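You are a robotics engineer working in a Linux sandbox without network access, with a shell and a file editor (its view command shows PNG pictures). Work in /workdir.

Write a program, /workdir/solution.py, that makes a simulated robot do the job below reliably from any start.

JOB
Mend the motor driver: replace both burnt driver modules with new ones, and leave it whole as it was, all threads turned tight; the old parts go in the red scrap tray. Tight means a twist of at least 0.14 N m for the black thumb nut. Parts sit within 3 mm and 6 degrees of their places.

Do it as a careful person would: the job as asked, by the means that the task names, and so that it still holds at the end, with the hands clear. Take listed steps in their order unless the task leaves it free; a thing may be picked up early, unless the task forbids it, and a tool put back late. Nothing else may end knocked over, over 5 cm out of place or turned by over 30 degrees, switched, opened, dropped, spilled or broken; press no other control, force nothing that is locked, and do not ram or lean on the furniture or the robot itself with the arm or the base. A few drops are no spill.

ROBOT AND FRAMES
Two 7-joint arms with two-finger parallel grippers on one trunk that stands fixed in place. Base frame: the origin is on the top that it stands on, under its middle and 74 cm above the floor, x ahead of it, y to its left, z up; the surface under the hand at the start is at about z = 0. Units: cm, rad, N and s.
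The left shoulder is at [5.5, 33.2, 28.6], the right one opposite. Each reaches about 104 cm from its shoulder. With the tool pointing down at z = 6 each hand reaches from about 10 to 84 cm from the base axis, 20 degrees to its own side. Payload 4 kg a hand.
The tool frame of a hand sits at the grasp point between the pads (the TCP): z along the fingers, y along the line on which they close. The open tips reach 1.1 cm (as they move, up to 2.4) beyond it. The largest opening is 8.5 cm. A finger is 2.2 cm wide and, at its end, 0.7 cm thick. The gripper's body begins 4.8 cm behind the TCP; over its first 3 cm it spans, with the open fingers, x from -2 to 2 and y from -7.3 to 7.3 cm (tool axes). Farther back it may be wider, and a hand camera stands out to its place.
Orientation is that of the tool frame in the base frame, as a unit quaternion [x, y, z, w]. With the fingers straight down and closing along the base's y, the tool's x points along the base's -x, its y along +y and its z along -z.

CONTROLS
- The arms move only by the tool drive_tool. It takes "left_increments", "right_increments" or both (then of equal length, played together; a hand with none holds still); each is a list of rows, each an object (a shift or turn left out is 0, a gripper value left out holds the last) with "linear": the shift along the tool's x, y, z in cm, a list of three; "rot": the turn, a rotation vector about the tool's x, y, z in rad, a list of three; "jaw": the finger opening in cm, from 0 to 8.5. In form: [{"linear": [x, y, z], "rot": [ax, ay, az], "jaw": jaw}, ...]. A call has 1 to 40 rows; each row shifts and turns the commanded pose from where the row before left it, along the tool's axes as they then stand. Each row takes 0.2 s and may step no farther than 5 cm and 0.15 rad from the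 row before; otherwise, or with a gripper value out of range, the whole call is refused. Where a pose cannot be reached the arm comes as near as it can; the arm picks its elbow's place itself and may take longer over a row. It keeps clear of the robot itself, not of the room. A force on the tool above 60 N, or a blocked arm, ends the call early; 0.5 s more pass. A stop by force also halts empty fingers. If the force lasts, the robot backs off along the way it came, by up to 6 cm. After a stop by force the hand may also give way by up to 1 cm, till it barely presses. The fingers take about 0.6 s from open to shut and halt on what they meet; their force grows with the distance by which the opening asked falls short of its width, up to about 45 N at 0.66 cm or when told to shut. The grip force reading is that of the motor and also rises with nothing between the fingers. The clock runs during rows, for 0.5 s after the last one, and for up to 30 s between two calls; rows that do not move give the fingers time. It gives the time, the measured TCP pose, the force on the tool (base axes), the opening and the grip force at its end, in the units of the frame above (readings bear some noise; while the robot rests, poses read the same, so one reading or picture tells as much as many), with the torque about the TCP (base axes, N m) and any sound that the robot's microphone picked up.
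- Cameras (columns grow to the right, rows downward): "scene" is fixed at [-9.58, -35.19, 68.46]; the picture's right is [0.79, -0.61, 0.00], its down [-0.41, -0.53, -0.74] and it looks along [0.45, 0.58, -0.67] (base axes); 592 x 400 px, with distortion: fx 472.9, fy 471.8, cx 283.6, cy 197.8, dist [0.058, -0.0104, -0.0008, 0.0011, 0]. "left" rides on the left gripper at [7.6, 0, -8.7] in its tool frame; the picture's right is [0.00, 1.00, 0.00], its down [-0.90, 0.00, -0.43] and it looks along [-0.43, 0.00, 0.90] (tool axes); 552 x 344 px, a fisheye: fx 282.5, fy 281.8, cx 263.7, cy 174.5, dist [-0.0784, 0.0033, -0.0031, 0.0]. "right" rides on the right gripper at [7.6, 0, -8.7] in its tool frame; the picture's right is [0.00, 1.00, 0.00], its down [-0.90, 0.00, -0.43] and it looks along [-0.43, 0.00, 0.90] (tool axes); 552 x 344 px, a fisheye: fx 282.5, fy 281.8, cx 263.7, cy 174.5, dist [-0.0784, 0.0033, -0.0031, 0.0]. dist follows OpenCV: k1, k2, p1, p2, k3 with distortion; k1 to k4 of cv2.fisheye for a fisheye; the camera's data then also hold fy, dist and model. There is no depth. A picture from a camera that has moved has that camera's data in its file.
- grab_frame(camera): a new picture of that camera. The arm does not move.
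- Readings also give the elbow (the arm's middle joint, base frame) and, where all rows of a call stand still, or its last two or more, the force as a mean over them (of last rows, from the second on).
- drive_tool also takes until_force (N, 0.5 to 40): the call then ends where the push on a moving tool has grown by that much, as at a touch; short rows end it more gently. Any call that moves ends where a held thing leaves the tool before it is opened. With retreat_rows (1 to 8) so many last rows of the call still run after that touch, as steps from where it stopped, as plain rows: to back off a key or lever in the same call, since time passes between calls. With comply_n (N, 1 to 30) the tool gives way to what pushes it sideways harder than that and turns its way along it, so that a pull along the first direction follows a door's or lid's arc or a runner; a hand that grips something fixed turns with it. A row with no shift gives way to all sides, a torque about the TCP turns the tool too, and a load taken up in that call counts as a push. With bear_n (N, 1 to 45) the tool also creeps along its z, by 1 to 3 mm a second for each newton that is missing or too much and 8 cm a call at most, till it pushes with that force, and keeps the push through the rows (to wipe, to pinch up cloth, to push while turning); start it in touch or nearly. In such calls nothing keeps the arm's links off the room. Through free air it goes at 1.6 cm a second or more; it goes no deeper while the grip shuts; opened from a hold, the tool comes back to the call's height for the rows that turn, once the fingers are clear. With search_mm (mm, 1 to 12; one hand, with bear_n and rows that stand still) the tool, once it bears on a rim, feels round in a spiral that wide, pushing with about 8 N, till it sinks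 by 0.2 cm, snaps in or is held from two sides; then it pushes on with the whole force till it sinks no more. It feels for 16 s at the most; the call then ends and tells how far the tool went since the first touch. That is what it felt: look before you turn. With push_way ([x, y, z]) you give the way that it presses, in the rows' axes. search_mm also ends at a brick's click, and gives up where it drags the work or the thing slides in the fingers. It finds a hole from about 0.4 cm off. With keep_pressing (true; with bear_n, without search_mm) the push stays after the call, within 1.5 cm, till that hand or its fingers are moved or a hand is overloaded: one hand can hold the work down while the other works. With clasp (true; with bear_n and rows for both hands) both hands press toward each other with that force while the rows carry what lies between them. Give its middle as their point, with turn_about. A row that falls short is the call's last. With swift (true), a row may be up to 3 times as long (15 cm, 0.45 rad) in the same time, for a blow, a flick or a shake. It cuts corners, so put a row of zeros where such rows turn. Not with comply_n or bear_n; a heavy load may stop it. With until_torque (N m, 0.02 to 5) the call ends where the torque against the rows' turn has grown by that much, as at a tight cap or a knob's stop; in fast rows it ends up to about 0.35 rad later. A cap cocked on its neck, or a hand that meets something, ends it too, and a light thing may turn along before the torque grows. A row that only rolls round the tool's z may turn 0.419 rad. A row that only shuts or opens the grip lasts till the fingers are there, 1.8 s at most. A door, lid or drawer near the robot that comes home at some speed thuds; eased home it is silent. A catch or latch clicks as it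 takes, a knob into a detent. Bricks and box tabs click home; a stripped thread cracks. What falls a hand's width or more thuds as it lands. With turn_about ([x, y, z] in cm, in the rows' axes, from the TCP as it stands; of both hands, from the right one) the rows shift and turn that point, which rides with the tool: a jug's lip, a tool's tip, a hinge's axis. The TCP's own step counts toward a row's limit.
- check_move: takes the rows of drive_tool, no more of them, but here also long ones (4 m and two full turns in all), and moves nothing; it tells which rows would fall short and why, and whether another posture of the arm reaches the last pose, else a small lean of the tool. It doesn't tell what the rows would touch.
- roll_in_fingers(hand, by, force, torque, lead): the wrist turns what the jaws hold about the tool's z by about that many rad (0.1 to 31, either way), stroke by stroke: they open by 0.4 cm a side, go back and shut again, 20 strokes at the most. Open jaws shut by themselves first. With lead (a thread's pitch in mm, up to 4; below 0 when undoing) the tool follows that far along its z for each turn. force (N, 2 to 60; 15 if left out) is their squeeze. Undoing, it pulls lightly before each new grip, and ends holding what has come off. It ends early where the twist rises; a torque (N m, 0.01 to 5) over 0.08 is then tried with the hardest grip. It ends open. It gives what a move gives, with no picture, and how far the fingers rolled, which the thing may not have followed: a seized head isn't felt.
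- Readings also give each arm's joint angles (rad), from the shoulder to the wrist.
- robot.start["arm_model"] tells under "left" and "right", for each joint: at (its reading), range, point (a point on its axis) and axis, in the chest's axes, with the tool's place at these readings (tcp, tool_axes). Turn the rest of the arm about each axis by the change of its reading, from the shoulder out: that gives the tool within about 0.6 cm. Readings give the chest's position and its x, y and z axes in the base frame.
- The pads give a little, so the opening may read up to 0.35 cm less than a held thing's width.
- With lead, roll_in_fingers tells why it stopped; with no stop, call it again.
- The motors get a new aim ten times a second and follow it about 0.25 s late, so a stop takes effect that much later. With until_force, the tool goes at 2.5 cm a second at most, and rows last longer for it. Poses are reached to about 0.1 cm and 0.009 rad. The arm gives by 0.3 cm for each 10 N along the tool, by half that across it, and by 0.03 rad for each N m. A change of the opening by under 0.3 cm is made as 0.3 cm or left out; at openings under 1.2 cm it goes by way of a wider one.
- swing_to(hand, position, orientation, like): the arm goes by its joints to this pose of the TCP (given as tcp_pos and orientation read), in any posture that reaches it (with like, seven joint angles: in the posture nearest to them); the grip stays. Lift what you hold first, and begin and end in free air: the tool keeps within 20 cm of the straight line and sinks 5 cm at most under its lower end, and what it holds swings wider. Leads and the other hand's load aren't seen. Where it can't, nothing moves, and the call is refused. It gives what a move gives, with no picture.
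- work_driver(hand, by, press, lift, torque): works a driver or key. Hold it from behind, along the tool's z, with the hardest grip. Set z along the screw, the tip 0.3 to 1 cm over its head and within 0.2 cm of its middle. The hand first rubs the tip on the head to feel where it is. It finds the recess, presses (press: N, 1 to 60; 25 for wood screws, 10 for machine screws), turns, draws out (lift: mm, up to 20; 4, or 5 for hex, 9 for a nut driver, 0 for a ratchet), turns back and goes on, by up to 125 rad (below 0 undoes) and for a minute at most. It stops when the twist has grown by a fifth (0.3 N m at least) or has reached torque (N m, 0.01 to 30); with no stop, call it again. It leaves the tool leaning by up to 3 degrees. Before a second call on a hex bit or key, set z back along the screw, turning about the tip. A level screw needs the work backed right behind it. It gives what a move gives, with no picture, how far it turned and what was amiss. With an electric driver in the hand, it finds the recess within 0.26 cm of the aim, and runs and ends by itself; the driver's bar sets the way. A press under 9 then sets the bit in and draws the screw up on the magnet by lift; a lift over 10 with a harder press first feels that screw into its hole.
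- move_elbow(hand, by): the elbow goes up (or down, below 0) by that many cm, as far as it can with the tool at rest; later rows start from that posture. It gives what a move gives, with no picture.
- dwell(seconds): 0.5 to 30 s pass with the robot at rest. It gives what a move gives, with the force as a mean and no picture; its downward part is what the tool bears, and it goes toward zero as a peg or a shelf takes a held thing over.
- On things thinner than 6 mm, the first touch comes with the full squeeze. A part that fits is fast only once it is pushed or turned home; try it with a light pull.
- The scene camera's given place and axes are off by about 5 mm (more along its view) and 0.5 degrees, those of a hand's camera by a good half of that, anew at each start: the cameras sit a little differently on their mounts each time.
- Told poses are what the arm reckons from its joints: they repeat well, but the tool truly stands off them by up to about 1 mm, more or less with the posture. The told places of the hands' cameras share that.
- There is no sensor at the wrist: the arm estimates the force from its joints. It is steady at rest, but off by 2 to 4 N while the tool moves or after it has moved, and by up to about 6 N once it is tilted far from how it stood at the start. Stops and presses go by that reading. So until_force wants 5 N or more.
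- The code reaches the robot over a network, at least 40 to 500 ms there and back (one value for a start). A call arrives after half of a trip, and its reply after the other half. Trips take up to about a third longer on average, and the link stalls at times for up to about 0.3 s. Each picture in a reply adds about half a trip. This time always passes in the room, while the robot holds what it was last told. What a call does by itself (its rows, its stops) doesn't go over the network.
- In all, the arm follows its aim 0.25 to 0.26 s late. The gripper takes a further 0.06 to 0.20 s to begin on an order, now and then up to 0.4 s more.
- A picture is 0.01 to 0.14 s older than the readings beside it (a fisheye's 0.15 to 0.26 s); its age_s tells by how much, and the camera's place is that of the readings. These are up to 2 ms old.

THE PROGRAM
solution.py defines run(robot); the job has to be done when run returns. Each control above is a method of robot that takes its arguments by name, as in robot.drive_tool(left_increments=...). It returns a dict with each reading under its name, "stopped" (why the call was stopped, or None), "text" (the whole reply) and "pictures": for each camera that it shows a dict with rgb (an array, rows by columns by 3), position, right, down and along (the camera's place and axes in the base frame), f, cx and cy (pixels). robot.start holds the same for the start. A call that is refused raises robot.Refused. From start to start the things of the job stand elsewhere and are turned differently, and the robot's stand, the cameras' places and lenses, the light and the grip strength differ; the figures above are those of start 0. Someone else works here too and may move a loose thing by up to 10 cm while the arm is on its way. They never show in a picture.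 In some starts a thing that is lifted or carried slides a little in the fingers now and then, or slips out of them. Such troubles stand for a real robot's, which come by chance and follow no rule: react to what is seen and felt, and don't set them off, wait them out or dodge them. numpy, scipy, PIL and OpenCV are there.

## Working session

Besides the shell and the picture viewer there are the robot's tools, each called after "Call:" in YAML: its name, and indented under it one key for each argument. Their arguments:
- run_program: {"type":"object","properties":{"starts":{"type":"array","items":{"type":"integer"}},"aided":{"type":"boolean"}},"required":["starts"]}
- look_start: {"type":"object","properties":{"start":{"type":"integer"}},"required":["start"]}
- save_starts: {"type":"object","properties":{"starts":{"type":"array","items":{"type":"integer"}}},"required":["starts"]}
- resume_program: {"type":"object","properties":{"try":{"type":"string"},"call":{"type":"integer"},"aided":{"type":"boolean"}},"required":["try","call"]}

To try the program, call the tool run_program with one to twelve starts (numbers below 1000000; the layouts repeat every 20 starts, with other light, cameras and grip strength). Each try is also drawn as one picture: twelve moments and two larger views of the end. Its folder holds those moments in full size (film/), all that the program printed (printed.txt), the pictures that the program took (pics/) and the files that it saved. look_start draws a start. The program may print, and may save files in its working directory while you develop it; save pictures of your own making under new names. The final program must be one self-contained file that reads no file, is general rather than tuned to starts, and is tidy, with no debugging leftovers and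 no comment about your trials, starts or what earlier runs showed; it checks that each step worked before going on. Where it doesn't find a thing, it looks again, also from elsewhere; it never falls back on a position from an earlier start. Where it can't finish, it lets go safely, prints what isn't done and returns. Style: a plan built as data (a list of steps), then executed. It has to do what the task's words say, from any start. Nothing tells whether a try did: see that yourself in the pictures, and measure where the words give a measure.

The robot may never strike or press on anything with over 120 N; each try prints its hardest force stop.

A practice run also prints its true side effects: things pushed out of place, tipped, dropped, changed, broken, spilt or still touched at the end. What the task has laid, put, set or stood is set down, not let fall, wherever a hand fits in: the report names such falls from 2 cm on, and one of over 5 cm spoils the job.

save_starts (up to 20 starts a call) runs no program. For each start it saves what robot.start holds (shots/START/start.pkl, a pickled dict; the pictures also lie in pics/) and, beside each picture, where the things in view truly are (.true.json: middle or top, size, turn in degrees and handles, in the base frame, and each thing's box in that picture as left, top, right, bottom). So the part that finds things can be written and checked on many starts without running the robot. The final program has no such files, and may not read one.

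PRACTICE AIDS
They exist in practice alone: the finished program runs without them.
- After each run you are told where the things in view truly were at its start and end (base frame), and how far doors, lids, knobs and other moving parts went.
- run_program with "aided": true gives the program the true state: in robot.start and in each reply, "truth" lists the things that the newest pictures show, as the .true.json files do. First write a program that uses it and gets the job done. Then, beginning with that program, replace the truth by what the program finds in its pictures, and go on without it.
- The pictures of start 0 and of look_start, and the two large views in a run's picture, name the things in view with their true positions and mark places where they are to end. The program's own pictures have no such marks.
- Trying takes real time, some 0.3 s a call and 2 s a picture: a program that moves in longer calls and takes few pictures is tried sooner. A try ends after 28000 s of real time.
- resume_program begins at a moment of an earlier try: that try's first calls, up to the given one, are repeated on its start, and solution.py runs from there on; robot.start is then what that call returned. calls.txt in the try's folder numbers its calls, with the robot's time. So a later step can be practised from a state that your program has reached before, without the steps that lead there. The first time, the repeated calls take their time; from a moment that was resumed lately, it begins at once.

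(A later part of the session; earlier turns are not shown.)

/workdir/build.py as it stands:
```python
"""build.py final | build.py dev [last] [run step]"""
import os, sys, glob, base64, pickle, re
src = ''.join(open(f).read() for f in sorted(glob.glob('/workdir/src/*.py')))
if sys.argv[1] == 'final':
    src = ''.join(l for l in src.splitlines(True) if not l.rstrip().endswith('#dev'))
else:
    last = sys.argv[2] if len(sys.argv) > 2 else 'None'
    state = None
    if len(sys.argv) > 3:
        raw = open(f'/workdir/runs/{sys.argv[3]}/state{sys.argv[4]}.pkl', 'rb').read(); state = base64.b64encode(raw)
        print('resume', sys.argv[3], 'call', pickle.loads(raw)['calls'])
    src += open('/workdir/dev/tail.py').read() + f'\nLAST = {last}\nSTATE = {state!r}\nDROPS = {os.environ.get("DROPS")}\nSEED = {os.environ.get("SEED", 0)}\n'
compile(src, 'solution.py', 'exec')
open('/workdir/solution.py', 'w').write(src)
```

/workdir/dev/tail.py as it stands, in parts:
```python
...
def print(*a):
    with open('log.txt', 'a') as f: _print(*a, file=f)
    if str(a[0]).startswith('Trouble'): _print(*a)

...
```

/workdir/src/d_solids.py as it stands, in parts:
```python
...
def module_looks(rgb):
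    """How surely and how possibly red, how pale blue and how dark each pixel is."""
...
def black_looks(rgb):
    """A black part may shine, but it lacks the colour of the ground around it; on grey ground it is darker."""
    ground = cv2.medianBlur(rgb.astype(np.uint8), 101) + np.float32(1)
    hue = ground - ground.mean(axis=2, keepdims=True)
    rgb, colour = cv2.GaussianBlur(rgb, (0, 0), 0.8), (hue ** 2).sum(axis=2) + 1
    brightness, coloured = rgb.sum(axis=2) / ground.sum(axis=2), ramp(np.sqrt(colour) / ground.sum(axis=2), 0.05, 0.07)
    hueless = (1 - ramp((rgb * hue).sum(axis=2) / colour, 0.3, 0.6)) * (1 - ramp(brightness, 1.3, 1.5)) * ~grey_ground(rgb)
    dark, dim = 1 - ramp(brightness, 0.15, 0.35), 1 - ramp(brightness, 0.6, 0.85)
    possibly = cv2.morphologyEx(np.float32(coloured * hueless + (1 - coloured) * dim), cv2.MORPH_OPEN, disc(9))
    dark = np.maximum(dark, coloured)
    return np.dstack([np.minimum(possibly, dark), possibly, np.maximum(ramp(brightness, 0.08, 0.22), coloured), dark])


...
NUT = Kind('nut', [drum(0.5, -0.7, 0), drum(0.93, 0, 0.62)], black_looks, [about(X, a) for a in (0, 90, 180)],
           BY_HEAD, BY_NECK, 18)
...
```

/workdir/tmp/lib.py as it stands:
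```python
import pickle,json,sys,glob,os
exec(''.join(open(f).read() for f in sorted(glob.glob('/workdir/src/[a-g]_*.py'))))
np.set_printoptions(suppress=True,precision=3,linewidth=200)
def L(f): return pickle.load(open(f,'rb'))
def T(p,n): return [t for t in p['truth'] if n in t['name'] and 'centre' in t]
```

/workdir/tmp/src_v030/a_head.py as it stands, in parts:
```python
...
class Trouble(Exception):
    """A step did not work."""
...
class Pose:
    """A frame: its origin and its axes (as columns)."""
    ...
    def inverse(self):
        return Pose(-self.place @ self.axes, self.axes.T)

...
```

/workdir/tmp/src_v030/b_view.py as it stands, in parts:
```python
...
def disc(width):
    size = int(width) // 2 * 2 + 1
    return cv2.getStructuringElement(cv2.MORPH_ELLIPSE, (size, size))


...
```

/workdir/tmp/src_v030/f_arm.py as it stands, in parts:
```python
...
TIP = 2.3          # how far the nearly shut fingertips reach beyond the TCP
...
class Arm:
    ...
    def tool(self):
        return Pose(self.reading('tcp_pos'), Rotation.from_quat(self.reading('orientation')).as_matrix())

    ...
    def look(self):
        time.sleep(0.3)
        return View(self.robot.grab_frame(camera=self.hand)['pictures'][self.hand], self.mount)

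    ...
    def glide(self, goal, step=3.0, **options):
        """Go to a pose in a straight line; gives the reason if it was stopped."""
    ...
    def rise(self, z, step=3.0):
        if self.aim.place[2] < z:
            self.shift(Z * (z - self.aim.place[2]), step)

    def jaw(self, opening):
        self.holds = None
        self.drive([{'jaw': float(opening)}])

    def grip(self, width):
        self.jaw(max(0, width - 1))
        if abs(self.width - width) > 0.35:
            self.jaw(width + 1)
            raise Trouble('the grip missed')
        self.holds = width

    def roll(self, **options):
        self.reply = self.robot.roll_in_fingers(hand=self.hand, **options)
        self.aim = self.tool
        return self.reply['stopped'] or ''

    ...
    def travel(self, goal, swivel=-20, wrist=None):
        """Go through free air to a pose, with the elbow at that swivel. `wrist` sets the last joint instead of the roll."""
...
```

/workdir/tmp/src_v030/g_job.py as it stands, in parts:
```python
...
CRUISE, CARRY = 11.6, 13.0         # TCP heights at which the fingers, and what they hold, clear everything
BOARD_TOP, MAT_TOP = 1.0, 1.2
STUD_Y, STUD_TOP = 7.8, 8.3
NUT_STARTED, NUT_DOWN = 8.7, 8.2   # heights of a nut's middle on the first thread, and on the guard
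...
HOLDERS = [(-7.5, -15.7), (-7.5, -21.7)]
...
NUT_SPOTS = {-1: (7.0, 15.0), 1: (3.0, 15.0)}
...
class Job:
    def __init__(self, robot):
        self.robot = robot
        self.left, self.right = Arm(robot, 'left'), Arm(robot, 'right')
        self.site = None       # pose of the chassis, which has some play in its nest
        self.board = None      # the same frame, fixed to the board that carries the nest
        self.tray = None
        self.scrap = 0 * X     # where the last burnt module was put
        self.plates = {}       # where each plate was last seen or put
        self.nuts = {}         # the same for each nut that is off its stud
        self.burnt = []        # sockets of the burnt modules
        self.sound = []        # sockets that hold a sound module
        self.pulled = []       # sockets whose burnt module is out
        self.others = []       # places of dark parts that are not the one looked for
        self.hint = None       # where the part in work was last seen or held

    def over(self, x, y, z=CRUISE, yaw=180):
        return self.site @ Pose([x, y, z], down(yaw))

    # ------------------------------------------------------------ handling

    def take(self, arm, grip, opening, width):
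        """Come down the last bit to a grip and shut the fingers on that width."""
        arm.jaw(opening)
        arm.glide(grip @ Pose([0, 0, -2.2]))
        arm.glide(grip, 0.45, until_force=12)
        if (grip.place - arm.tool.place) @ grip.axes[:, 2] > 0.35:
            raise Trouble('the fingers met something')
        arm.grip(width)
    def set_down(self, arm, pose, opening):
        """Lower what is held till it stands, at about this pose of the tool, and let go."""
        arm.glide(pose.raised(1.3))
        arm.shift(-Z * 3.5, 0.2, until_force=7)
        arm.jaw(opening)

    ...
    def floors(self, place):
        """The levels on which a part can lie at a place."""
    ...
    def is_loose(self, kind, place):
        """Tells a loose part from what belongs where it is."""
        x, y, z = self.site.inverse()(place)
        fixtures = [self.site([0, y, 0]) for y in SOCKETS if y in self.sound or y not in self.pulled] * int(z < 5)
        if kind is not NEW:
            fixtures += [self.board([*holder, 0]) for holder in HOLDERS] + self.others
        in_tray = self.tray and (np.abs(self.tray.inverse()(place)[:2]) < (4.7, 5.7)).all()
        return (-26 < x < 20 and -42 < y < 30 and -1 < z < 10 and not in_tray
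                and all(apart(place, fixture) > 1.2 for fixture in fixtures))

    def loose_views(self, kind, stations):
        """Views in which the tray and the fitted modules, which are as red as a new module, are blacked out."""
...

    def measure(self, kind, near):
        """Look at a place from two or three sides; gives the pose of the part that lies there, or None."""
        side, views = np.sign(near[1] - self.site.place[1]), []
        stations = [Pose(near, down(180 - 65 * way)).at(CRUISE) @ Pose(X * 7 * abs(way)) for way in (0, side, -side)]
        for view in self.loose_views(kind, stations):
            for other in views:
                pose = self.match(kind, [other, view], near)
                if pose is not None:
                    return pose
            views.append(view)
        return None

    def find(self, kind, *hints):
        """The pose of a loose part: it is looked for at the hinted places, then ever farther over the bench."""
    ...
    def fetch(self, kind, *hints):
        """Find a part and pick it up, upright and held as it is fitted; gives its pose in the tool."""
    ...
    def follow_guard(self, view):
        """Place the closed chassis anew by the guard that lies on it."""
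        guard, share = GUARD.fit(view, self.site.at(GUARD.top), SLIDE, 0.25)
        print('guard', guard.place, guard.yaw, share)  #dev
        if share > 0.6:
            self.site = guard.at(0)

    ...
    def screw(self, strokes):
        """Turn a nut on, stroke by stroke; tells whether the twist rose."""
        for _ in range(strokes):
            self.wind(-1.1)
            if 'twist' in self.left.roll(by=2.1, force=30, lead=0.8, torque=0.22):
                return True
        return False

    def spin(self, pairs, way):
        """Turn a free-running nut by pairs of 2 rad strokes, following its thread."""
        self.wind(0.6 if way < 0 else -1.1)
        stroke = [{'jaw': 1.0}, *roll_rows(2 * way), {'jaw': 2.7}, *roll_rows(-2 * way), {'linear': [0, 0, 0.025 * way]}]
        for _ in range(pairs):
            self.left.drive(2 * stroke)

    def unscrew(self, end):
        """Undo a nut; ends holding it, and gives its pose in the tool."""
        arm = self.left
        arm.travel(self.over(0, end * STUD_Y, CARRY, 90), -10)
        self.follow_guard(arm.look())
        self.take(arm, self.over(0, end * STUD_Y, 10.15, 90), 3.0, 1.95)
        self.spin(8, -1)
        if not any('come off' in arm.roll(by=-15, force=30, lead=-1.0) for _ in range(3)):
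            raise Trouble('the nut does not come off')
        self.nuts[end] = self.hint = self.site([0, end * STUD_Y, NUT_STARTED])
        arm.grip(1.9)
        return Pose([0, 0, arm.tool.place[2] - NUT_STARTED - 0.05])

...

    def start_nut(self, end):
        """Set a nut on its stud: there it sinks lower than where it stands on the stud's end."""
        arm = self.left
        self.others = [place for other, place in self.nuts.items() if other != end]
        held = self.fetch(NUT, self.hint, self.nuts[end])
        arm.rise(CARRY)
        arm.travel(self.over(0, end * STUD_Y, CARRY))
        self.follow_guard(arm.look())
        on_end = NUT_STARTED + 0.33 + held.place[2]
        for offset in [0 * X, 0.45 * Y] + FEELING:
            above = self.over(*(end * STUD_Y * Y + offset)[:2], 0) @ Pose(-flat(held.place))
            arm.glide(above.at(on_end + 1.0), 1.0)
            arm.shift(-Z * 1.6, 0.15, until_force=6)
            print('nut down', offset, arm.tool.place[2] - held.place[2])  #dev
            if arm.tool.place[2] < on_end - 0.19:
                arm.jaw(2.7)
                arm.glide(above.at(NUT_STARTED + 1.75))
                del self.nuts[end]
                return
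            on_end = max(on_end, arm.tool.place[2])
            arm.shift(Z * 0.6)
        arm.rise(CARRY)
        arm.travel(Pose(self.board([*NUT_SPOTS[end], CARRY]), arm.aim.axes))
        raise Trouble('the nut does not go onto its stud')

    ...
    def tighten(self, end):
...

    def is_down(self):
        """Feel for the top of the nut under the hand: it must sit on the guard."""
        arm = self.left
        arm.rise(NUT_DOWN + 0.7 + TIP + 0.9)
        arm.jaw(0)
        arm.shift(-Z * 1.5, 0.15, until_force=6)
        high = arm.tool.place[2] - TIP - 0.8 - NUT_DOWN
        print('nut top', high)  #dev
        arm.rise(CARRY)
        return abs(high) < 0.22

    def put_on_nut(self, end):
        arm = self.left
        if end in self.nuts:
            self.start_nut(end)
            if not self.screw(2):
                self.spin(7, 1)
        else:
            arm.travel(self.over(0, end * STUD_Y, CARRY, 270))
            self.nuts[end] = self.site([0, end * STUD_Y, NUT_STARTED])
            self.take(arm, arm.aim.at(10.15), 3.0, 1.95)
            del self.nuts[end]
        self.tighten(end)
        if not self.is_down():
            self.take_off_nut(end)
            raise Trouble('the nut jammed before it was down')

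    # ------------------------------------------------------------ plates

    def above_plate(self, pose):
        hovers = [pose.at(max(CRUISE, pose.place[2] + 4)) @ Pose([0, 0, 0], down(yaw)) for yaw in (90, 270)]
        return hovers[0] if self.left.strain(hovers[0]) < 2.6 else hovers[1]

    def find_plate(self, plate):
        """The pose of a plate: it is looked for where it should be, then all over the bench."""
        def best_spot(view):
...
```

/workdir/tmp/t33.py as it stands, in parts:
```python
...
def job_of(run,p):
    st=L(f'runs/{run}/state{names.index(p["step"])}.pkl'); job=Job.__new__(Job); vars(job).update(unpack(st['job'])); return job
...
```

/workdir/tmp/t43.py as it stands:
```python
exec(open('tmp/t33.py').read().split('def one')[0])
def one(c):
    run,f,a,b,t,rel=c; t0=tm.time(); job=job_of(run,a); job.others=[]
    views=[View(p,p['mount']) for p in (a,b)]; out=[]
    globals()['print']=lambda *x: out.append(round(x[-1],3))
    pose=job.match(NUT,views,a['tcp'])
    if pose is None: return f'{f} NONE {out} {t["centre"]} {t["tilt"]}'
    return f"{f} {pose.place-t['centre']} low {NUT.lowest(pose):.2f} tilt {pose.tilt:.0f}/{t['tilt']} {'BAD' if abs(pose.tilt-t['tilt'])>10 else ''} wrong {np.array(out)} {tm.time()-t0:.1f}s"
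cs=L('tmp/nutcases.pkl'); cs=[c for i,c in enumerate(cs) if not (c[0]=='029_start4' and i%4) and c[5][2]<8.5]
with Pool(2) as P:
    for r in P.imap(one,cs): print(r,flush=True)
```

```bash
cd /workdir && cat > tmp/t46.py <<'E'
exec(open('tmp/t33.py').read().split('def one')[0])
for run,f,a,b,t,rel in L('tmp/nutcases.pkl'):
    if f[5:-4] in ('030_start2/p073','030_start17/p054'):
        job=job_of(run,a); print(f,t,job.board.place,job.floors(np.array(t['centre'])),[ (x['name'],x['centre'],x.get('size')) for x in T(a,'board')])
E
python3 tmp/t46.py; python3 tmp/t45.py 030_start17/p054 030_start4/p169 030_start2/p127 030_start15/p050;  python3 tmp/t33.py NEW 027_start0 027_start1 027_start2 027_start9 027_start12 029_start0 029_start3 029_start5 029_start6 029_start7 029_start8 029_start10 029_start13 | awk '{$1=$1};1' | cut -c1-130
```

```text
runs/030_start17/p054.pkl {'name': 'black thumb nut', 'centre': [35.3, 15.0, 8.2], 'size': [1.9, 1.9, 1.4], 'yaw': -44.0, 'tilt': 0, 'foot_top_z': [7.5, 8.9]} [33.603 17.022  0.   ] [np.float64(2.0), np.float64(5.4), np.float64(6.6), np.float64(7.5)] [('repair fixture board', [33.5, 19.0, 1.0], [56.0, 24.0, 2.0])]
runs/030_start2/p073.pkl {'name': 'black thumb nut', 'centre': [17.3, 5.0, 1.7], 'size': [1.9, 1.9, 1.4], 'yaw': 180.0, 'tilt': 180, 'foot_top_z': [1.0, 2.4]} [33.369  7.121  0.   ] [0] [('repair fixture board', [28.1, 8.5, 1.0], [56.0, 24.0, 2.0])]
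runs/030_start15/p050.pkl [ 0.057 -0.066 -0.003] 0 8.0 0.436
runs/030_start15/p050.pkl [0.013 0.179 0.23 ] 90 8.0 0.431
runs/030_start15/p050.pkl [ 0.049 -0.03   0.528] 180 8.61 0.518
runs/030_start17/p054.pkl [ 0.026 -0.055 -0.101] 0 7.4 0.439
runs/030_start17/p054.pkl [ 0.173 -0.01   0.155] 90 7.43 0.444
runs/030_start17/p054.pkl [-0.014 -0.054  0.397] 180 7.98 0.463
runs/030_start2/p127.pkl [-0.676 -0.133 -1.399] 0 1.2 3.364
runs/030_start2/p127.pkl [-0.688 -0.054 -1.465] 90 0.9 2.222
runs/030_start2/p127.pkl [-0.782 -0.089 -1.524] 180 1.16 2.775
runs/030_start4/p169.pkl [ 0.269 -0.176  0.017] 0 1.22 0.823
runs/030_start4/p169.pkl [ 0.241 -0.119  0.096] 90 1.07 0.737
runs/030_start4/p169.pkl [ 0.089 -0.153  0.194] 180 1.47 0.829
runs/027_start0/p187.pkl NONE [] {'name': 'red driver module', 'centre': [33.4, 21.6, 2.8], 'size': [2.1, 2.8, 1.7], 'yaw': -89.0,
runs/027_start0/p192.pkl [-0.007 -0.005 0.28 ] low 1.00 tilt 0/0 yaw 0 wrong [0.066] 2.4s
runs/027_start0/p220.pkl NONE [] {'name': 'red driver module', 'centre': [33.4, 21.6, 2.8], 'size': [2.1, 2.8, 1.7], 'yaw': -89.0,
runs/027_start0/p224.pkl NONE [np.float64(1.243), np.float64(0.719)] {'name': 'red driver module', 'centre': [33.5, 15.6, 2.8], 's
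runs/027_start0/p229.pkl [ 0.019 -0.313 0.203] low 1.00 tilt 42/42 yaw 0 wrong [0.191] 4.5s
runs/027_start0/p234.pkl [ 0.002 -0.073 -0.25 ] low 0.00 tilt 180/180 yaw 0 wrong [0.071] 4.3s
runs/027_start0/p255.pkl [-0.058 -0.023 -0.25 ] low 1.00 tilt 180/180 yaw -180 wrong [0.051] 2.5s
runs/027_start0/p277.pkl [-0.011 0.147 0.203] low 1.00 tilt 42/42 yaw 1 wrong [0.141] 4.5s
runs/027_start0/p293.pkl [-0.034 0.148 0.203] low 1.00 tilt 42/42 yaw 1 wrong [0.156] 4.6s
runs/027_start0/p317.pkl [-0. -0.054 0.28 ] low 1.00 tilt 0/0 yaw 0 wrong [0.072] 2.4s
runs/027_start0/p399.pkl NONE [np.float64(0.873), np.float64(1.074), np.float64(0.887)] {'name': 'red driver module', 'centre': [3
runs/027_start0/p403.pkl [ 0.001 -0.325 0.203] low 1.00 tilt 42/42 yaw 0 wrong [0.216] 5.0s
runs/027_start0/p417.pkl NONE [np.float64(0.899)] {'name': 'red driver module', 'centre': [33.6, 21.4, 2.8], 'size': [2.1, 2.8, 1.
runs/027_start0/p444.pkl NONE [np.float64(0.937), np.float64(0.756)] {'name': 'red driver module', 'centre': [33.6, 21.4, 2.8], 's
runs/027_start0/p448.pkl NONE [np.float64(0.878), np.float64(1.093), np.float64(0.932)] {'name': 'red driver module', 'centre': [3
runs/027_start0/p452.pkl NONE [np.float64(0.868), np.float64(0.878), np.float64(1.058)] {'name': 'red driver module', 'centre': [3
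runs/027_start0/p456.pkl [ 0.037 -0.316 0.203] low 1.00 tilt 42/42 yaw 0 wrong [0.21] 4.3s
runs/027_start0/p492.pkl NONE [np.float64(0.924)] {'name': 'red driver module', 'centre': [33.6, 21.4, 2.8], 'size': [2.1, 2.8, 1.
runs/027_start0/p497.pkl [-0.003 -0.325 0.203] low 1.00 tilt 42/42 yaw -0 wrong [0.196] 4.6s
runs/027_start0/p509.pkl NONE [np.float64(0.825), np.float64(0.916), np.float64(1.071)] {'name': 'red driver module', 'centre': [3
runs/027_start0/p516.pkl NONE [np.float64(0.868), np.float64(0.91), np.float64(1.124)] {'name': 'red driver module', 'centre': [33
runs/027_start0/p520.pkl NONE [np.float64(0.896), np.float64(1.073), np.float64(0.868)] {'name': 'red driver module', 'centre': [3
runs/027_start0/p548.pkl NONE [np.float64(0.924)] {'name': 'red driver module', 'centre': [33.6, 21.4, 2.8], 'size': [2.1, 2.8, 1.
runs/027_start0/p553.pkl [-0.001 -0.324 0.203] low 1.00 tilt 42/42 yaw -0 wrong [0.202] 4.5s
runs/027_start0/p565.pkl NONE [np.float64(0.897), np.float64(1.094), np.float64(0.931)] {'name': 'red driver module', 'centre': [3
runs/027_start0/p573.pkl NONE [np.float64(0.859), np.float64(0.909), np.float64(1.04)] {'name': 'red driver module', 'centre': [33
runs/027_start0/p577.pkl NONE [np.float64(0.89), np.float64(1.064), np.float64(0.883)] {'name': 'red driver module', 'centre': [33
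runs/027_start1/p188.pkl NONE [] {'name': 'red driver module', 'centre': [28.5, 11.5, 2.8], 'size': [2.1, 2.8, 1.7], 'yaw': -90.0,
runs/027_start1/p193.pkl [0.033 0.06 0.28 ] low 0.00 tilt 0/0 yaw -0 wrong [0.079] 2.4s
runs/027_start1/p213.pkl [0.016 0.097 0.28 ] low 1.00 tilt 0/0 yaw 1 wrong [0.073] 2.4s
runs/027_start1/p294.pkl NONE [np.float64(0.88), np.float64(1.064), np.float64(0.911)] {'name': 'red driver module', 'centre': [28
runs/027_start1/p299.pkl [0.039 0.06 0.28 ] low 0.00 tilt 0/0 yaw -1 wrong [0.08] 2.3s
runs/027_start2/p179.pkl NONE [np.float64(0.704)] {'name': 'red driver module', 'centre': [33.5, 11.6, 2.8], 'size': [2.1, 2.8, 1.
runs/027_start2/p183.pkl NONE [np.float64(1.118), np.float64(0.711)] {'name': 'red driver module', 'centre': [33.6, 5.6, 2.8], 'si
runs/027_start2/p188.pkl [-0.107 0.14 0.28 ] low 1.00 tilt 0/0 yaw -0 wrong [0.077] 2.5s
runs/027_start2/p269.pkl [-0.095 0.162 0.28 ] low 1.00 tilt 0/0 yaw 0 wrong [0.079] 2.5s
runs/027_start2/p290.pkl [-0.149 0.156 0.28 ] low 1.00 tilt 0/0 yaw -0 wrong [0.07] 2.3s
runs/027_start9/p191.pkl NONE [np.float64(0.717)] {'name': 'red driver module', 'centre': [28.4, 6.5, 2.8], 'size': [2.1, 2.8, 1.7
runs/027_start9/p196.pkl [ 0.003 -0.042 0.28 ] low 0.00 tilt 0/0 yaw 0 wrong [0.066] 2.3s
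runs/027_start9/p277.pkl [ 0.022 -0.048 0.28 ] low 0.00 tilt 0/0 yaw 0 wrong [0.068] 2.3s
runs/027_start9/p298.pkl [ 0.037 -0.043 0.28 ] low 1.00 tilt 0/0 yaw 0 wrong [0.075] 2.4s
runs/027_start12/p187.pkl NONE [np.float64(0.756)] {'name': 'red driver module', 'centre': [33.4, 16.6, 2.8], 'size': [2.1, 2.8, 1
runs/027_start12/p192.pkl [-0.005 0.062 0.28 ] low 1.00 tilt 0/0 yaw -1 wrong [0.07] 2.4s
runs/027_start12/p273.pkl [-0.026 0.074 0.28 ] low 0.00 tilt 0/0 yaw 0 wrong [0.078] 2.3s
runs/027_start12/p294.pkl [-0.086 0.083 0.28 ] low 1.00 tilt 0/0 yaw -0 wrong [0.071] 2.3s
runs/029_start0/p187.pkl [-0.015 -0.008 0.28 ] low 1.00 tilt 0/0 yaw 1 wrong [0.074] 2.2s
runs/029_start0/p268.pkl [-0.017 -0.092 -0.25 ] low 0.00 tilt 180/180 yaw 0 wrong [0.062] 4.2s
runs/029_start0/p289.pkl [ 0.027 0.034 -0.25 ] low 1.00 tilt 180/180 yaw 176 wrong [0.119] 2.7s
runs/029_start0/p311.pkl [-0.072 0.198 0.203] low 1.00 tilt 42/42 yaw 0 wrong [0.131] 4.4s
runs/029_start0/p335.pkl [-0.015 -0.021 0.28 ] low 1.00 tilt 0/0 yaw 0 wrong [0.071] 2.5s
runs/029_start3/p187.pkl [0.003 0.076 0.28 ] low 1.00 tilt 0/0 yaw -0 wrong [0.07] 2.5s
runs/029_start3/p270.pkl [-0.029 0.078 0.28 ] low 0.00 tilt 0/0 yaw -0 wrong [0.069] 2.3s
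runs/029_start5/p184.pkl [0.048 0.027 0.28 ] low 0.00 tilt 0/0 yaw -0 wrong [0.072] 2.4s
runs/029_start5/p266.pkl [0.015 0.034 0.28 ] low 0.00 tilt 0/0 yaw -0 wrong [0.08] 2.3s
runs/029_start5/p288.pkl [0.09 0.076 0.28 ] low 1.00 tilt 0/0 yaw -0 wrong [0.07] 2.4s
runs/029_start6/p185.pkl [ 0.04 -0.022 0.28 ] low 1.00 tilt 0/0 yaw -0 wrong [0.081] 2.8s
runs/029_start6/p205.pkl [ 0.105 -0.023 0.28 ] low 1.00 tilt 0/0 yaw 0 wrong [0.104] 2.6s
runs/029_start6/p285.pkl [ 0.007 -0.024 0.28 ] low 0.00 tilt 0/0 yaw -0 wrong [0.125] 2.4s
runs/029_start7/p186.pkl [ 0.042 -0.045 0.28 ] low 1.00 tilt 0/0 yaw 0 wrong [0.072] 2.5s
runs/029_start7/p267.pkl [ 0.051 -0.003 0.28 ] low 0.00 tilt 0/0 yaw 0 wrong [0.096] 2.3s
runs/029_start8/p195.pkl [0.057 0.026 0.28 ] low 1.00 tilt 0/0 yaw -0 wrong [0.08] 2.4s
runs/029_start8/p232.pkl [0.001 0.019 0.28 ] low 1.00 tilt 0/0 yaw 0 wrong [0.11] 2.4s
runs/029_start8/p312.pkl [0.031 0.019 0.28 ] low 0.00 tilt 0/0 yaw 0 wrong [0.087] 2.3s
runs/029_start10/p187.pkl [-0.048 -0.006 0.28 ] low 0.00 tilt 0/0 yaw -0 wrong [0.064] 2.2s
runs/029_start10/p270.pkl [-0.084 -0.011 0.28 ] low 0.00 tilt 0/0 yaw -0 wrong [0.07] 1.9s
runs/029_start13/p187.pkl [-0.004 -0.03 0.28 ] low 1.00 tilt 0/0 yaw 1 wrong [0.1] 2.4s
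runs/029_start13/p207.pkl [-0.014 -0.038 0.28 ] low 1.00 tilt 0/0 yaw -0 wrong [0.096] 2.8s
runs/029_start13/p286.pkl [-0.025 -0.024 0.28 ] low 0.00 tilt 0/0 yaw 0 wrong [0.138] 4.9s
runs/029_start13/p307.pkl [ 0.007 -0.032 0.28 ] low 1.00 tilt 0/0 yaw 0 wrong [0.097] 2.4s
```

View /workdir/tmp/v.png

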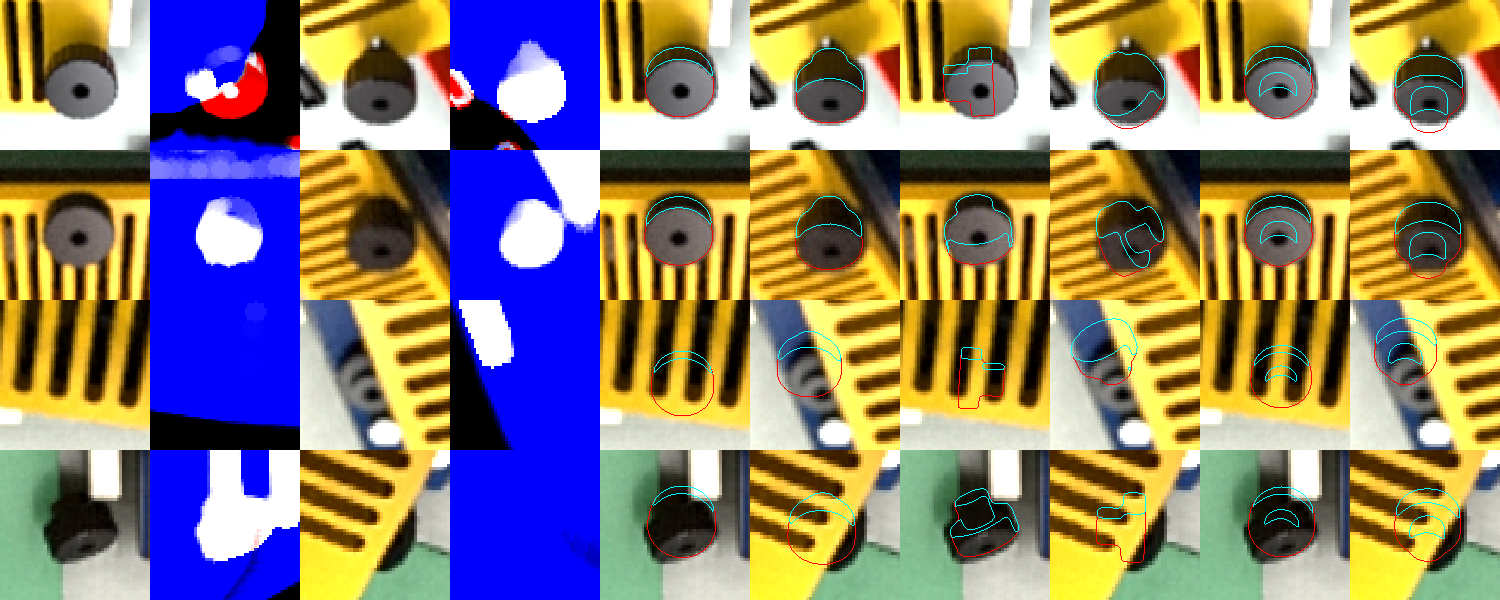

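```bash
cd /workdir && python3 - <<'E'
s=open('src/d_solids.py').read()
s=s.replace('''    possibly = cv2.morphologyEx(np.float32(coloured * hueless + (1 - coloured) * dim), cv2.MORPH_OPEN, disc(9))
''','''    possibly = (coloured * hueless + (1 - coloured) * dim) * (1 - module_looks(rgb)[..., 0])
    possibly = cv2.morphologyEx(np.float32(possibly), cv2.MORPH_OPEN, disc(9))
''')
open('src/d_solids.py','w').write(s)
s=open('src/g_job.py').read()
def rep(a,b):
    global s
    assert s.count(a)==1,a
    s=s.replace(a,b)
rep('''            fixtures += [self.board([*holder, 0]) for holder in HOLDERS] + self.others
''','''            fixtures += [self.board([*holder, 0]) for holder in HOLDERS] + [self.stud(-1), self.stud(1)] + self.others
''')
rep("-26 < x < 20 and -42 < y < 30","-25 < x < 13 and -41 < y < 28")
rep('''        for view in self.loose_views(kind, stations):
            for other in views:''','''        for view in self.loose_views(kind, map(self.off_the_shelf, stations)):
            for other in views:''')
rep('''    def measure(self, kind, near):''','''    def off_the_shelf(self, station):
        """The station, drawn back from the low shelf that hangs beyond the mat."""
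        x, y, _ = self.board.inverse()(station.place)
        return Pose(station.place - Y * max(0, y - 23) * (x > 1), station.axes)

    def measure(self, kind, near):''')
rep('''    # ------------------------------------------------------------ handling
''','''    def stud(self, end):
        return self.site([0, end * STUD_Y, NUT_STARTED])

    # ------------------------------------------------------------ handling
''')
a=s.index("    def unscrew(self, end):"); b=s.index("    def start_nut(self, end):")
s=s[:a]+'''    def feel_stud(self, end):
        """Touch a stud from above with the shut fingers; gives how far the nut on it stands over the guard, or None."""
        arm = self.left
        arm.rise(CARRY)
        arm.travel(self.over(0, end * STUD_Y, CARRY, 90), -10)
        self.follow_guard(arm.look())
        arm.jaw(0)
        arm.glide(self.over(0, end * STUD_Y, STUD_TOP + TIP + 0.2, 90), 0.15, until_force=6)
        high = arm.tool.place[2] - TIP - 0.8 - NUT_DOWN
        print('nut top', high)  #dev
        arm.rise(CARRY)
        return high if high > -0.25 else None

    def unscrew(self, end, high):
        """Undo a nut; ends holding it, and gives its pose in the tool."""
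        arm = self.left
        self.take(arm, self.over(0, end * STUD_Y, 10.15, 90), 3.0, 1.95)
        if high < 0.15:
            self.spin(8, -1)
        if not any('come off' in arm.roll(by=-15, force=30, lead=-1.0) for _ in range(5)):
            raise Trouble('the nut does not come off')
        self.hint = self.stud(end)
        arm.grip(1.9)
        return Pose([0, 0, arm.tool.place[2] - NUT_STARTED - 0.05])

    def take_off_nut(self, end):
        """Bring a nut to its spot on the mat, from its stud or from wherever it has got to."""
        arm, spot = self.left, self.board([*NUT_SPOTS[end], MAT_TOP + 0.7])
        self.others = [place for other, place in self.nuts.items() if other != end]
        high = self.feel_stud(end)
        held = self.fetch(NUT, self.hint, spot) if high is None else self.unscrew(end, high)
        arm.rise(CARRY)
        arm.look()  #dev
        arm.travel(self.over(*NUT_SPOTS[end], CARRY))
        self.set_down(arm, Pose(spot, arm.aim.axes) @ Pose(-held.place), 3.0)
        arm.rise(CRUISE)
        self.nuts[end] = self.find(NUT, spot).place

'''+s[b:]
rep('''        held = self.fetch(NUT, self.hint, self.nuts[end])
        arm.rise(CARRY)
''','''        held = self.fetch(NUT, self.hint, self.nuts[end])
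        del self.nuts[end]
        arm.rise(CARRY)
''')
rep('''                del self.nuts[end]
                return
''','''                return
''')
a=s.index("    def is_down(self):"); b=s.index("    # ------------------------------------------------------------ plates")
s=s[:a]+'''    def put_on_nut(self, end):
        if end not in self.nuts:
            self.take_off_nut(end)
        self.start_nut(end)
        if not self.screw(2):
            self.spin(7, 1)
        self.tighten(end)
        high = self.feel_stud(end)
        if high is None or high > 0.22:
            raise Trouble('the nut is not down on the guard')

'''+s[b:]
rep("self.nuts = {}         # the same for each nut that is off its stud","self.nuts = {}         # the same for each nut that has been laid aside")
open('src/g_job.py','w').write(s)
E
grep -h "nut top" runs/029_*/log.txt | awk '{printf "%.2f ", $3}'; echo; grep -h -B3 "nut top" runs/029_start0/log.txt | cut -c1-200; python3 tmp/t43.py | grep -c -E "BAD|NONE"
```

```text
0.02 0.03 0.03 0.01 0.01 0.00 0.02 0.03 0.01 0.01 0.03 0.04 0.00 -0.02 0.02 0.04 -0.03 -0.04 0.07 0.08 -0.01 -0.01 
   519 l drive 1 rows   -> [33.58, 24.71, 12.14] F [-0.5, -0.9, -0.4] w 3.0 q7 0.22 el [14.  9. 62.] t 1325.8   
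   520 l drive 1 rows {'jaw': 0.0}  -> [33.6, 24.75, 12.1] F [-0.7, -0.6, 0.0] w 0.0 q7 0.22 el [14.  9. 62.] t 1327.3   
   521 l drive 10 rows  {'until_force': 6} -> [33.65, 24.7, 11.32] F [-0.6, -0.3, 2.1] w 0.0 q7 0.24 el [15.  9. 62.] t 1329.6   stopped in row 7 (left hand): the force on the tool changed by as much 
nut top 0.019999999999999574
--
   587 l drive 1 rows   -> [33.55, 9.15, 12.14] F [0.8, -1.8, -0.2] w 3.0 q7 0.29 el [ 6.  1. 56.] t 1537.0   
   588 l drive 1 rows {'jaw': 0.0}  -> [33.54, 9.15, 12.11] F [1.0, -1.9, -0.1] w 0.0 q7 0.29 el [ 6.  1. 56.] t 1538.3   
   589 l drive 10 rows  {'until_force': 6} -> [33.58, 9.09, 11.33] F [0.4, -1.1, 2.4] w 0.0 q7 0.30 el [ 6.  1. 56.] t 1540.5   stopped in row 7 (left hand): the force on the tool changed by as much a
nut top 0.030000000000001137
6
```

```bash
cd /workdir && cp -r src tmp/src_v031 && DROPS="([5,6,7,9,10,11,12,13,14,15,16,17],5)" SEED=1 python3 build.py dev
```

```text
(no output)
```

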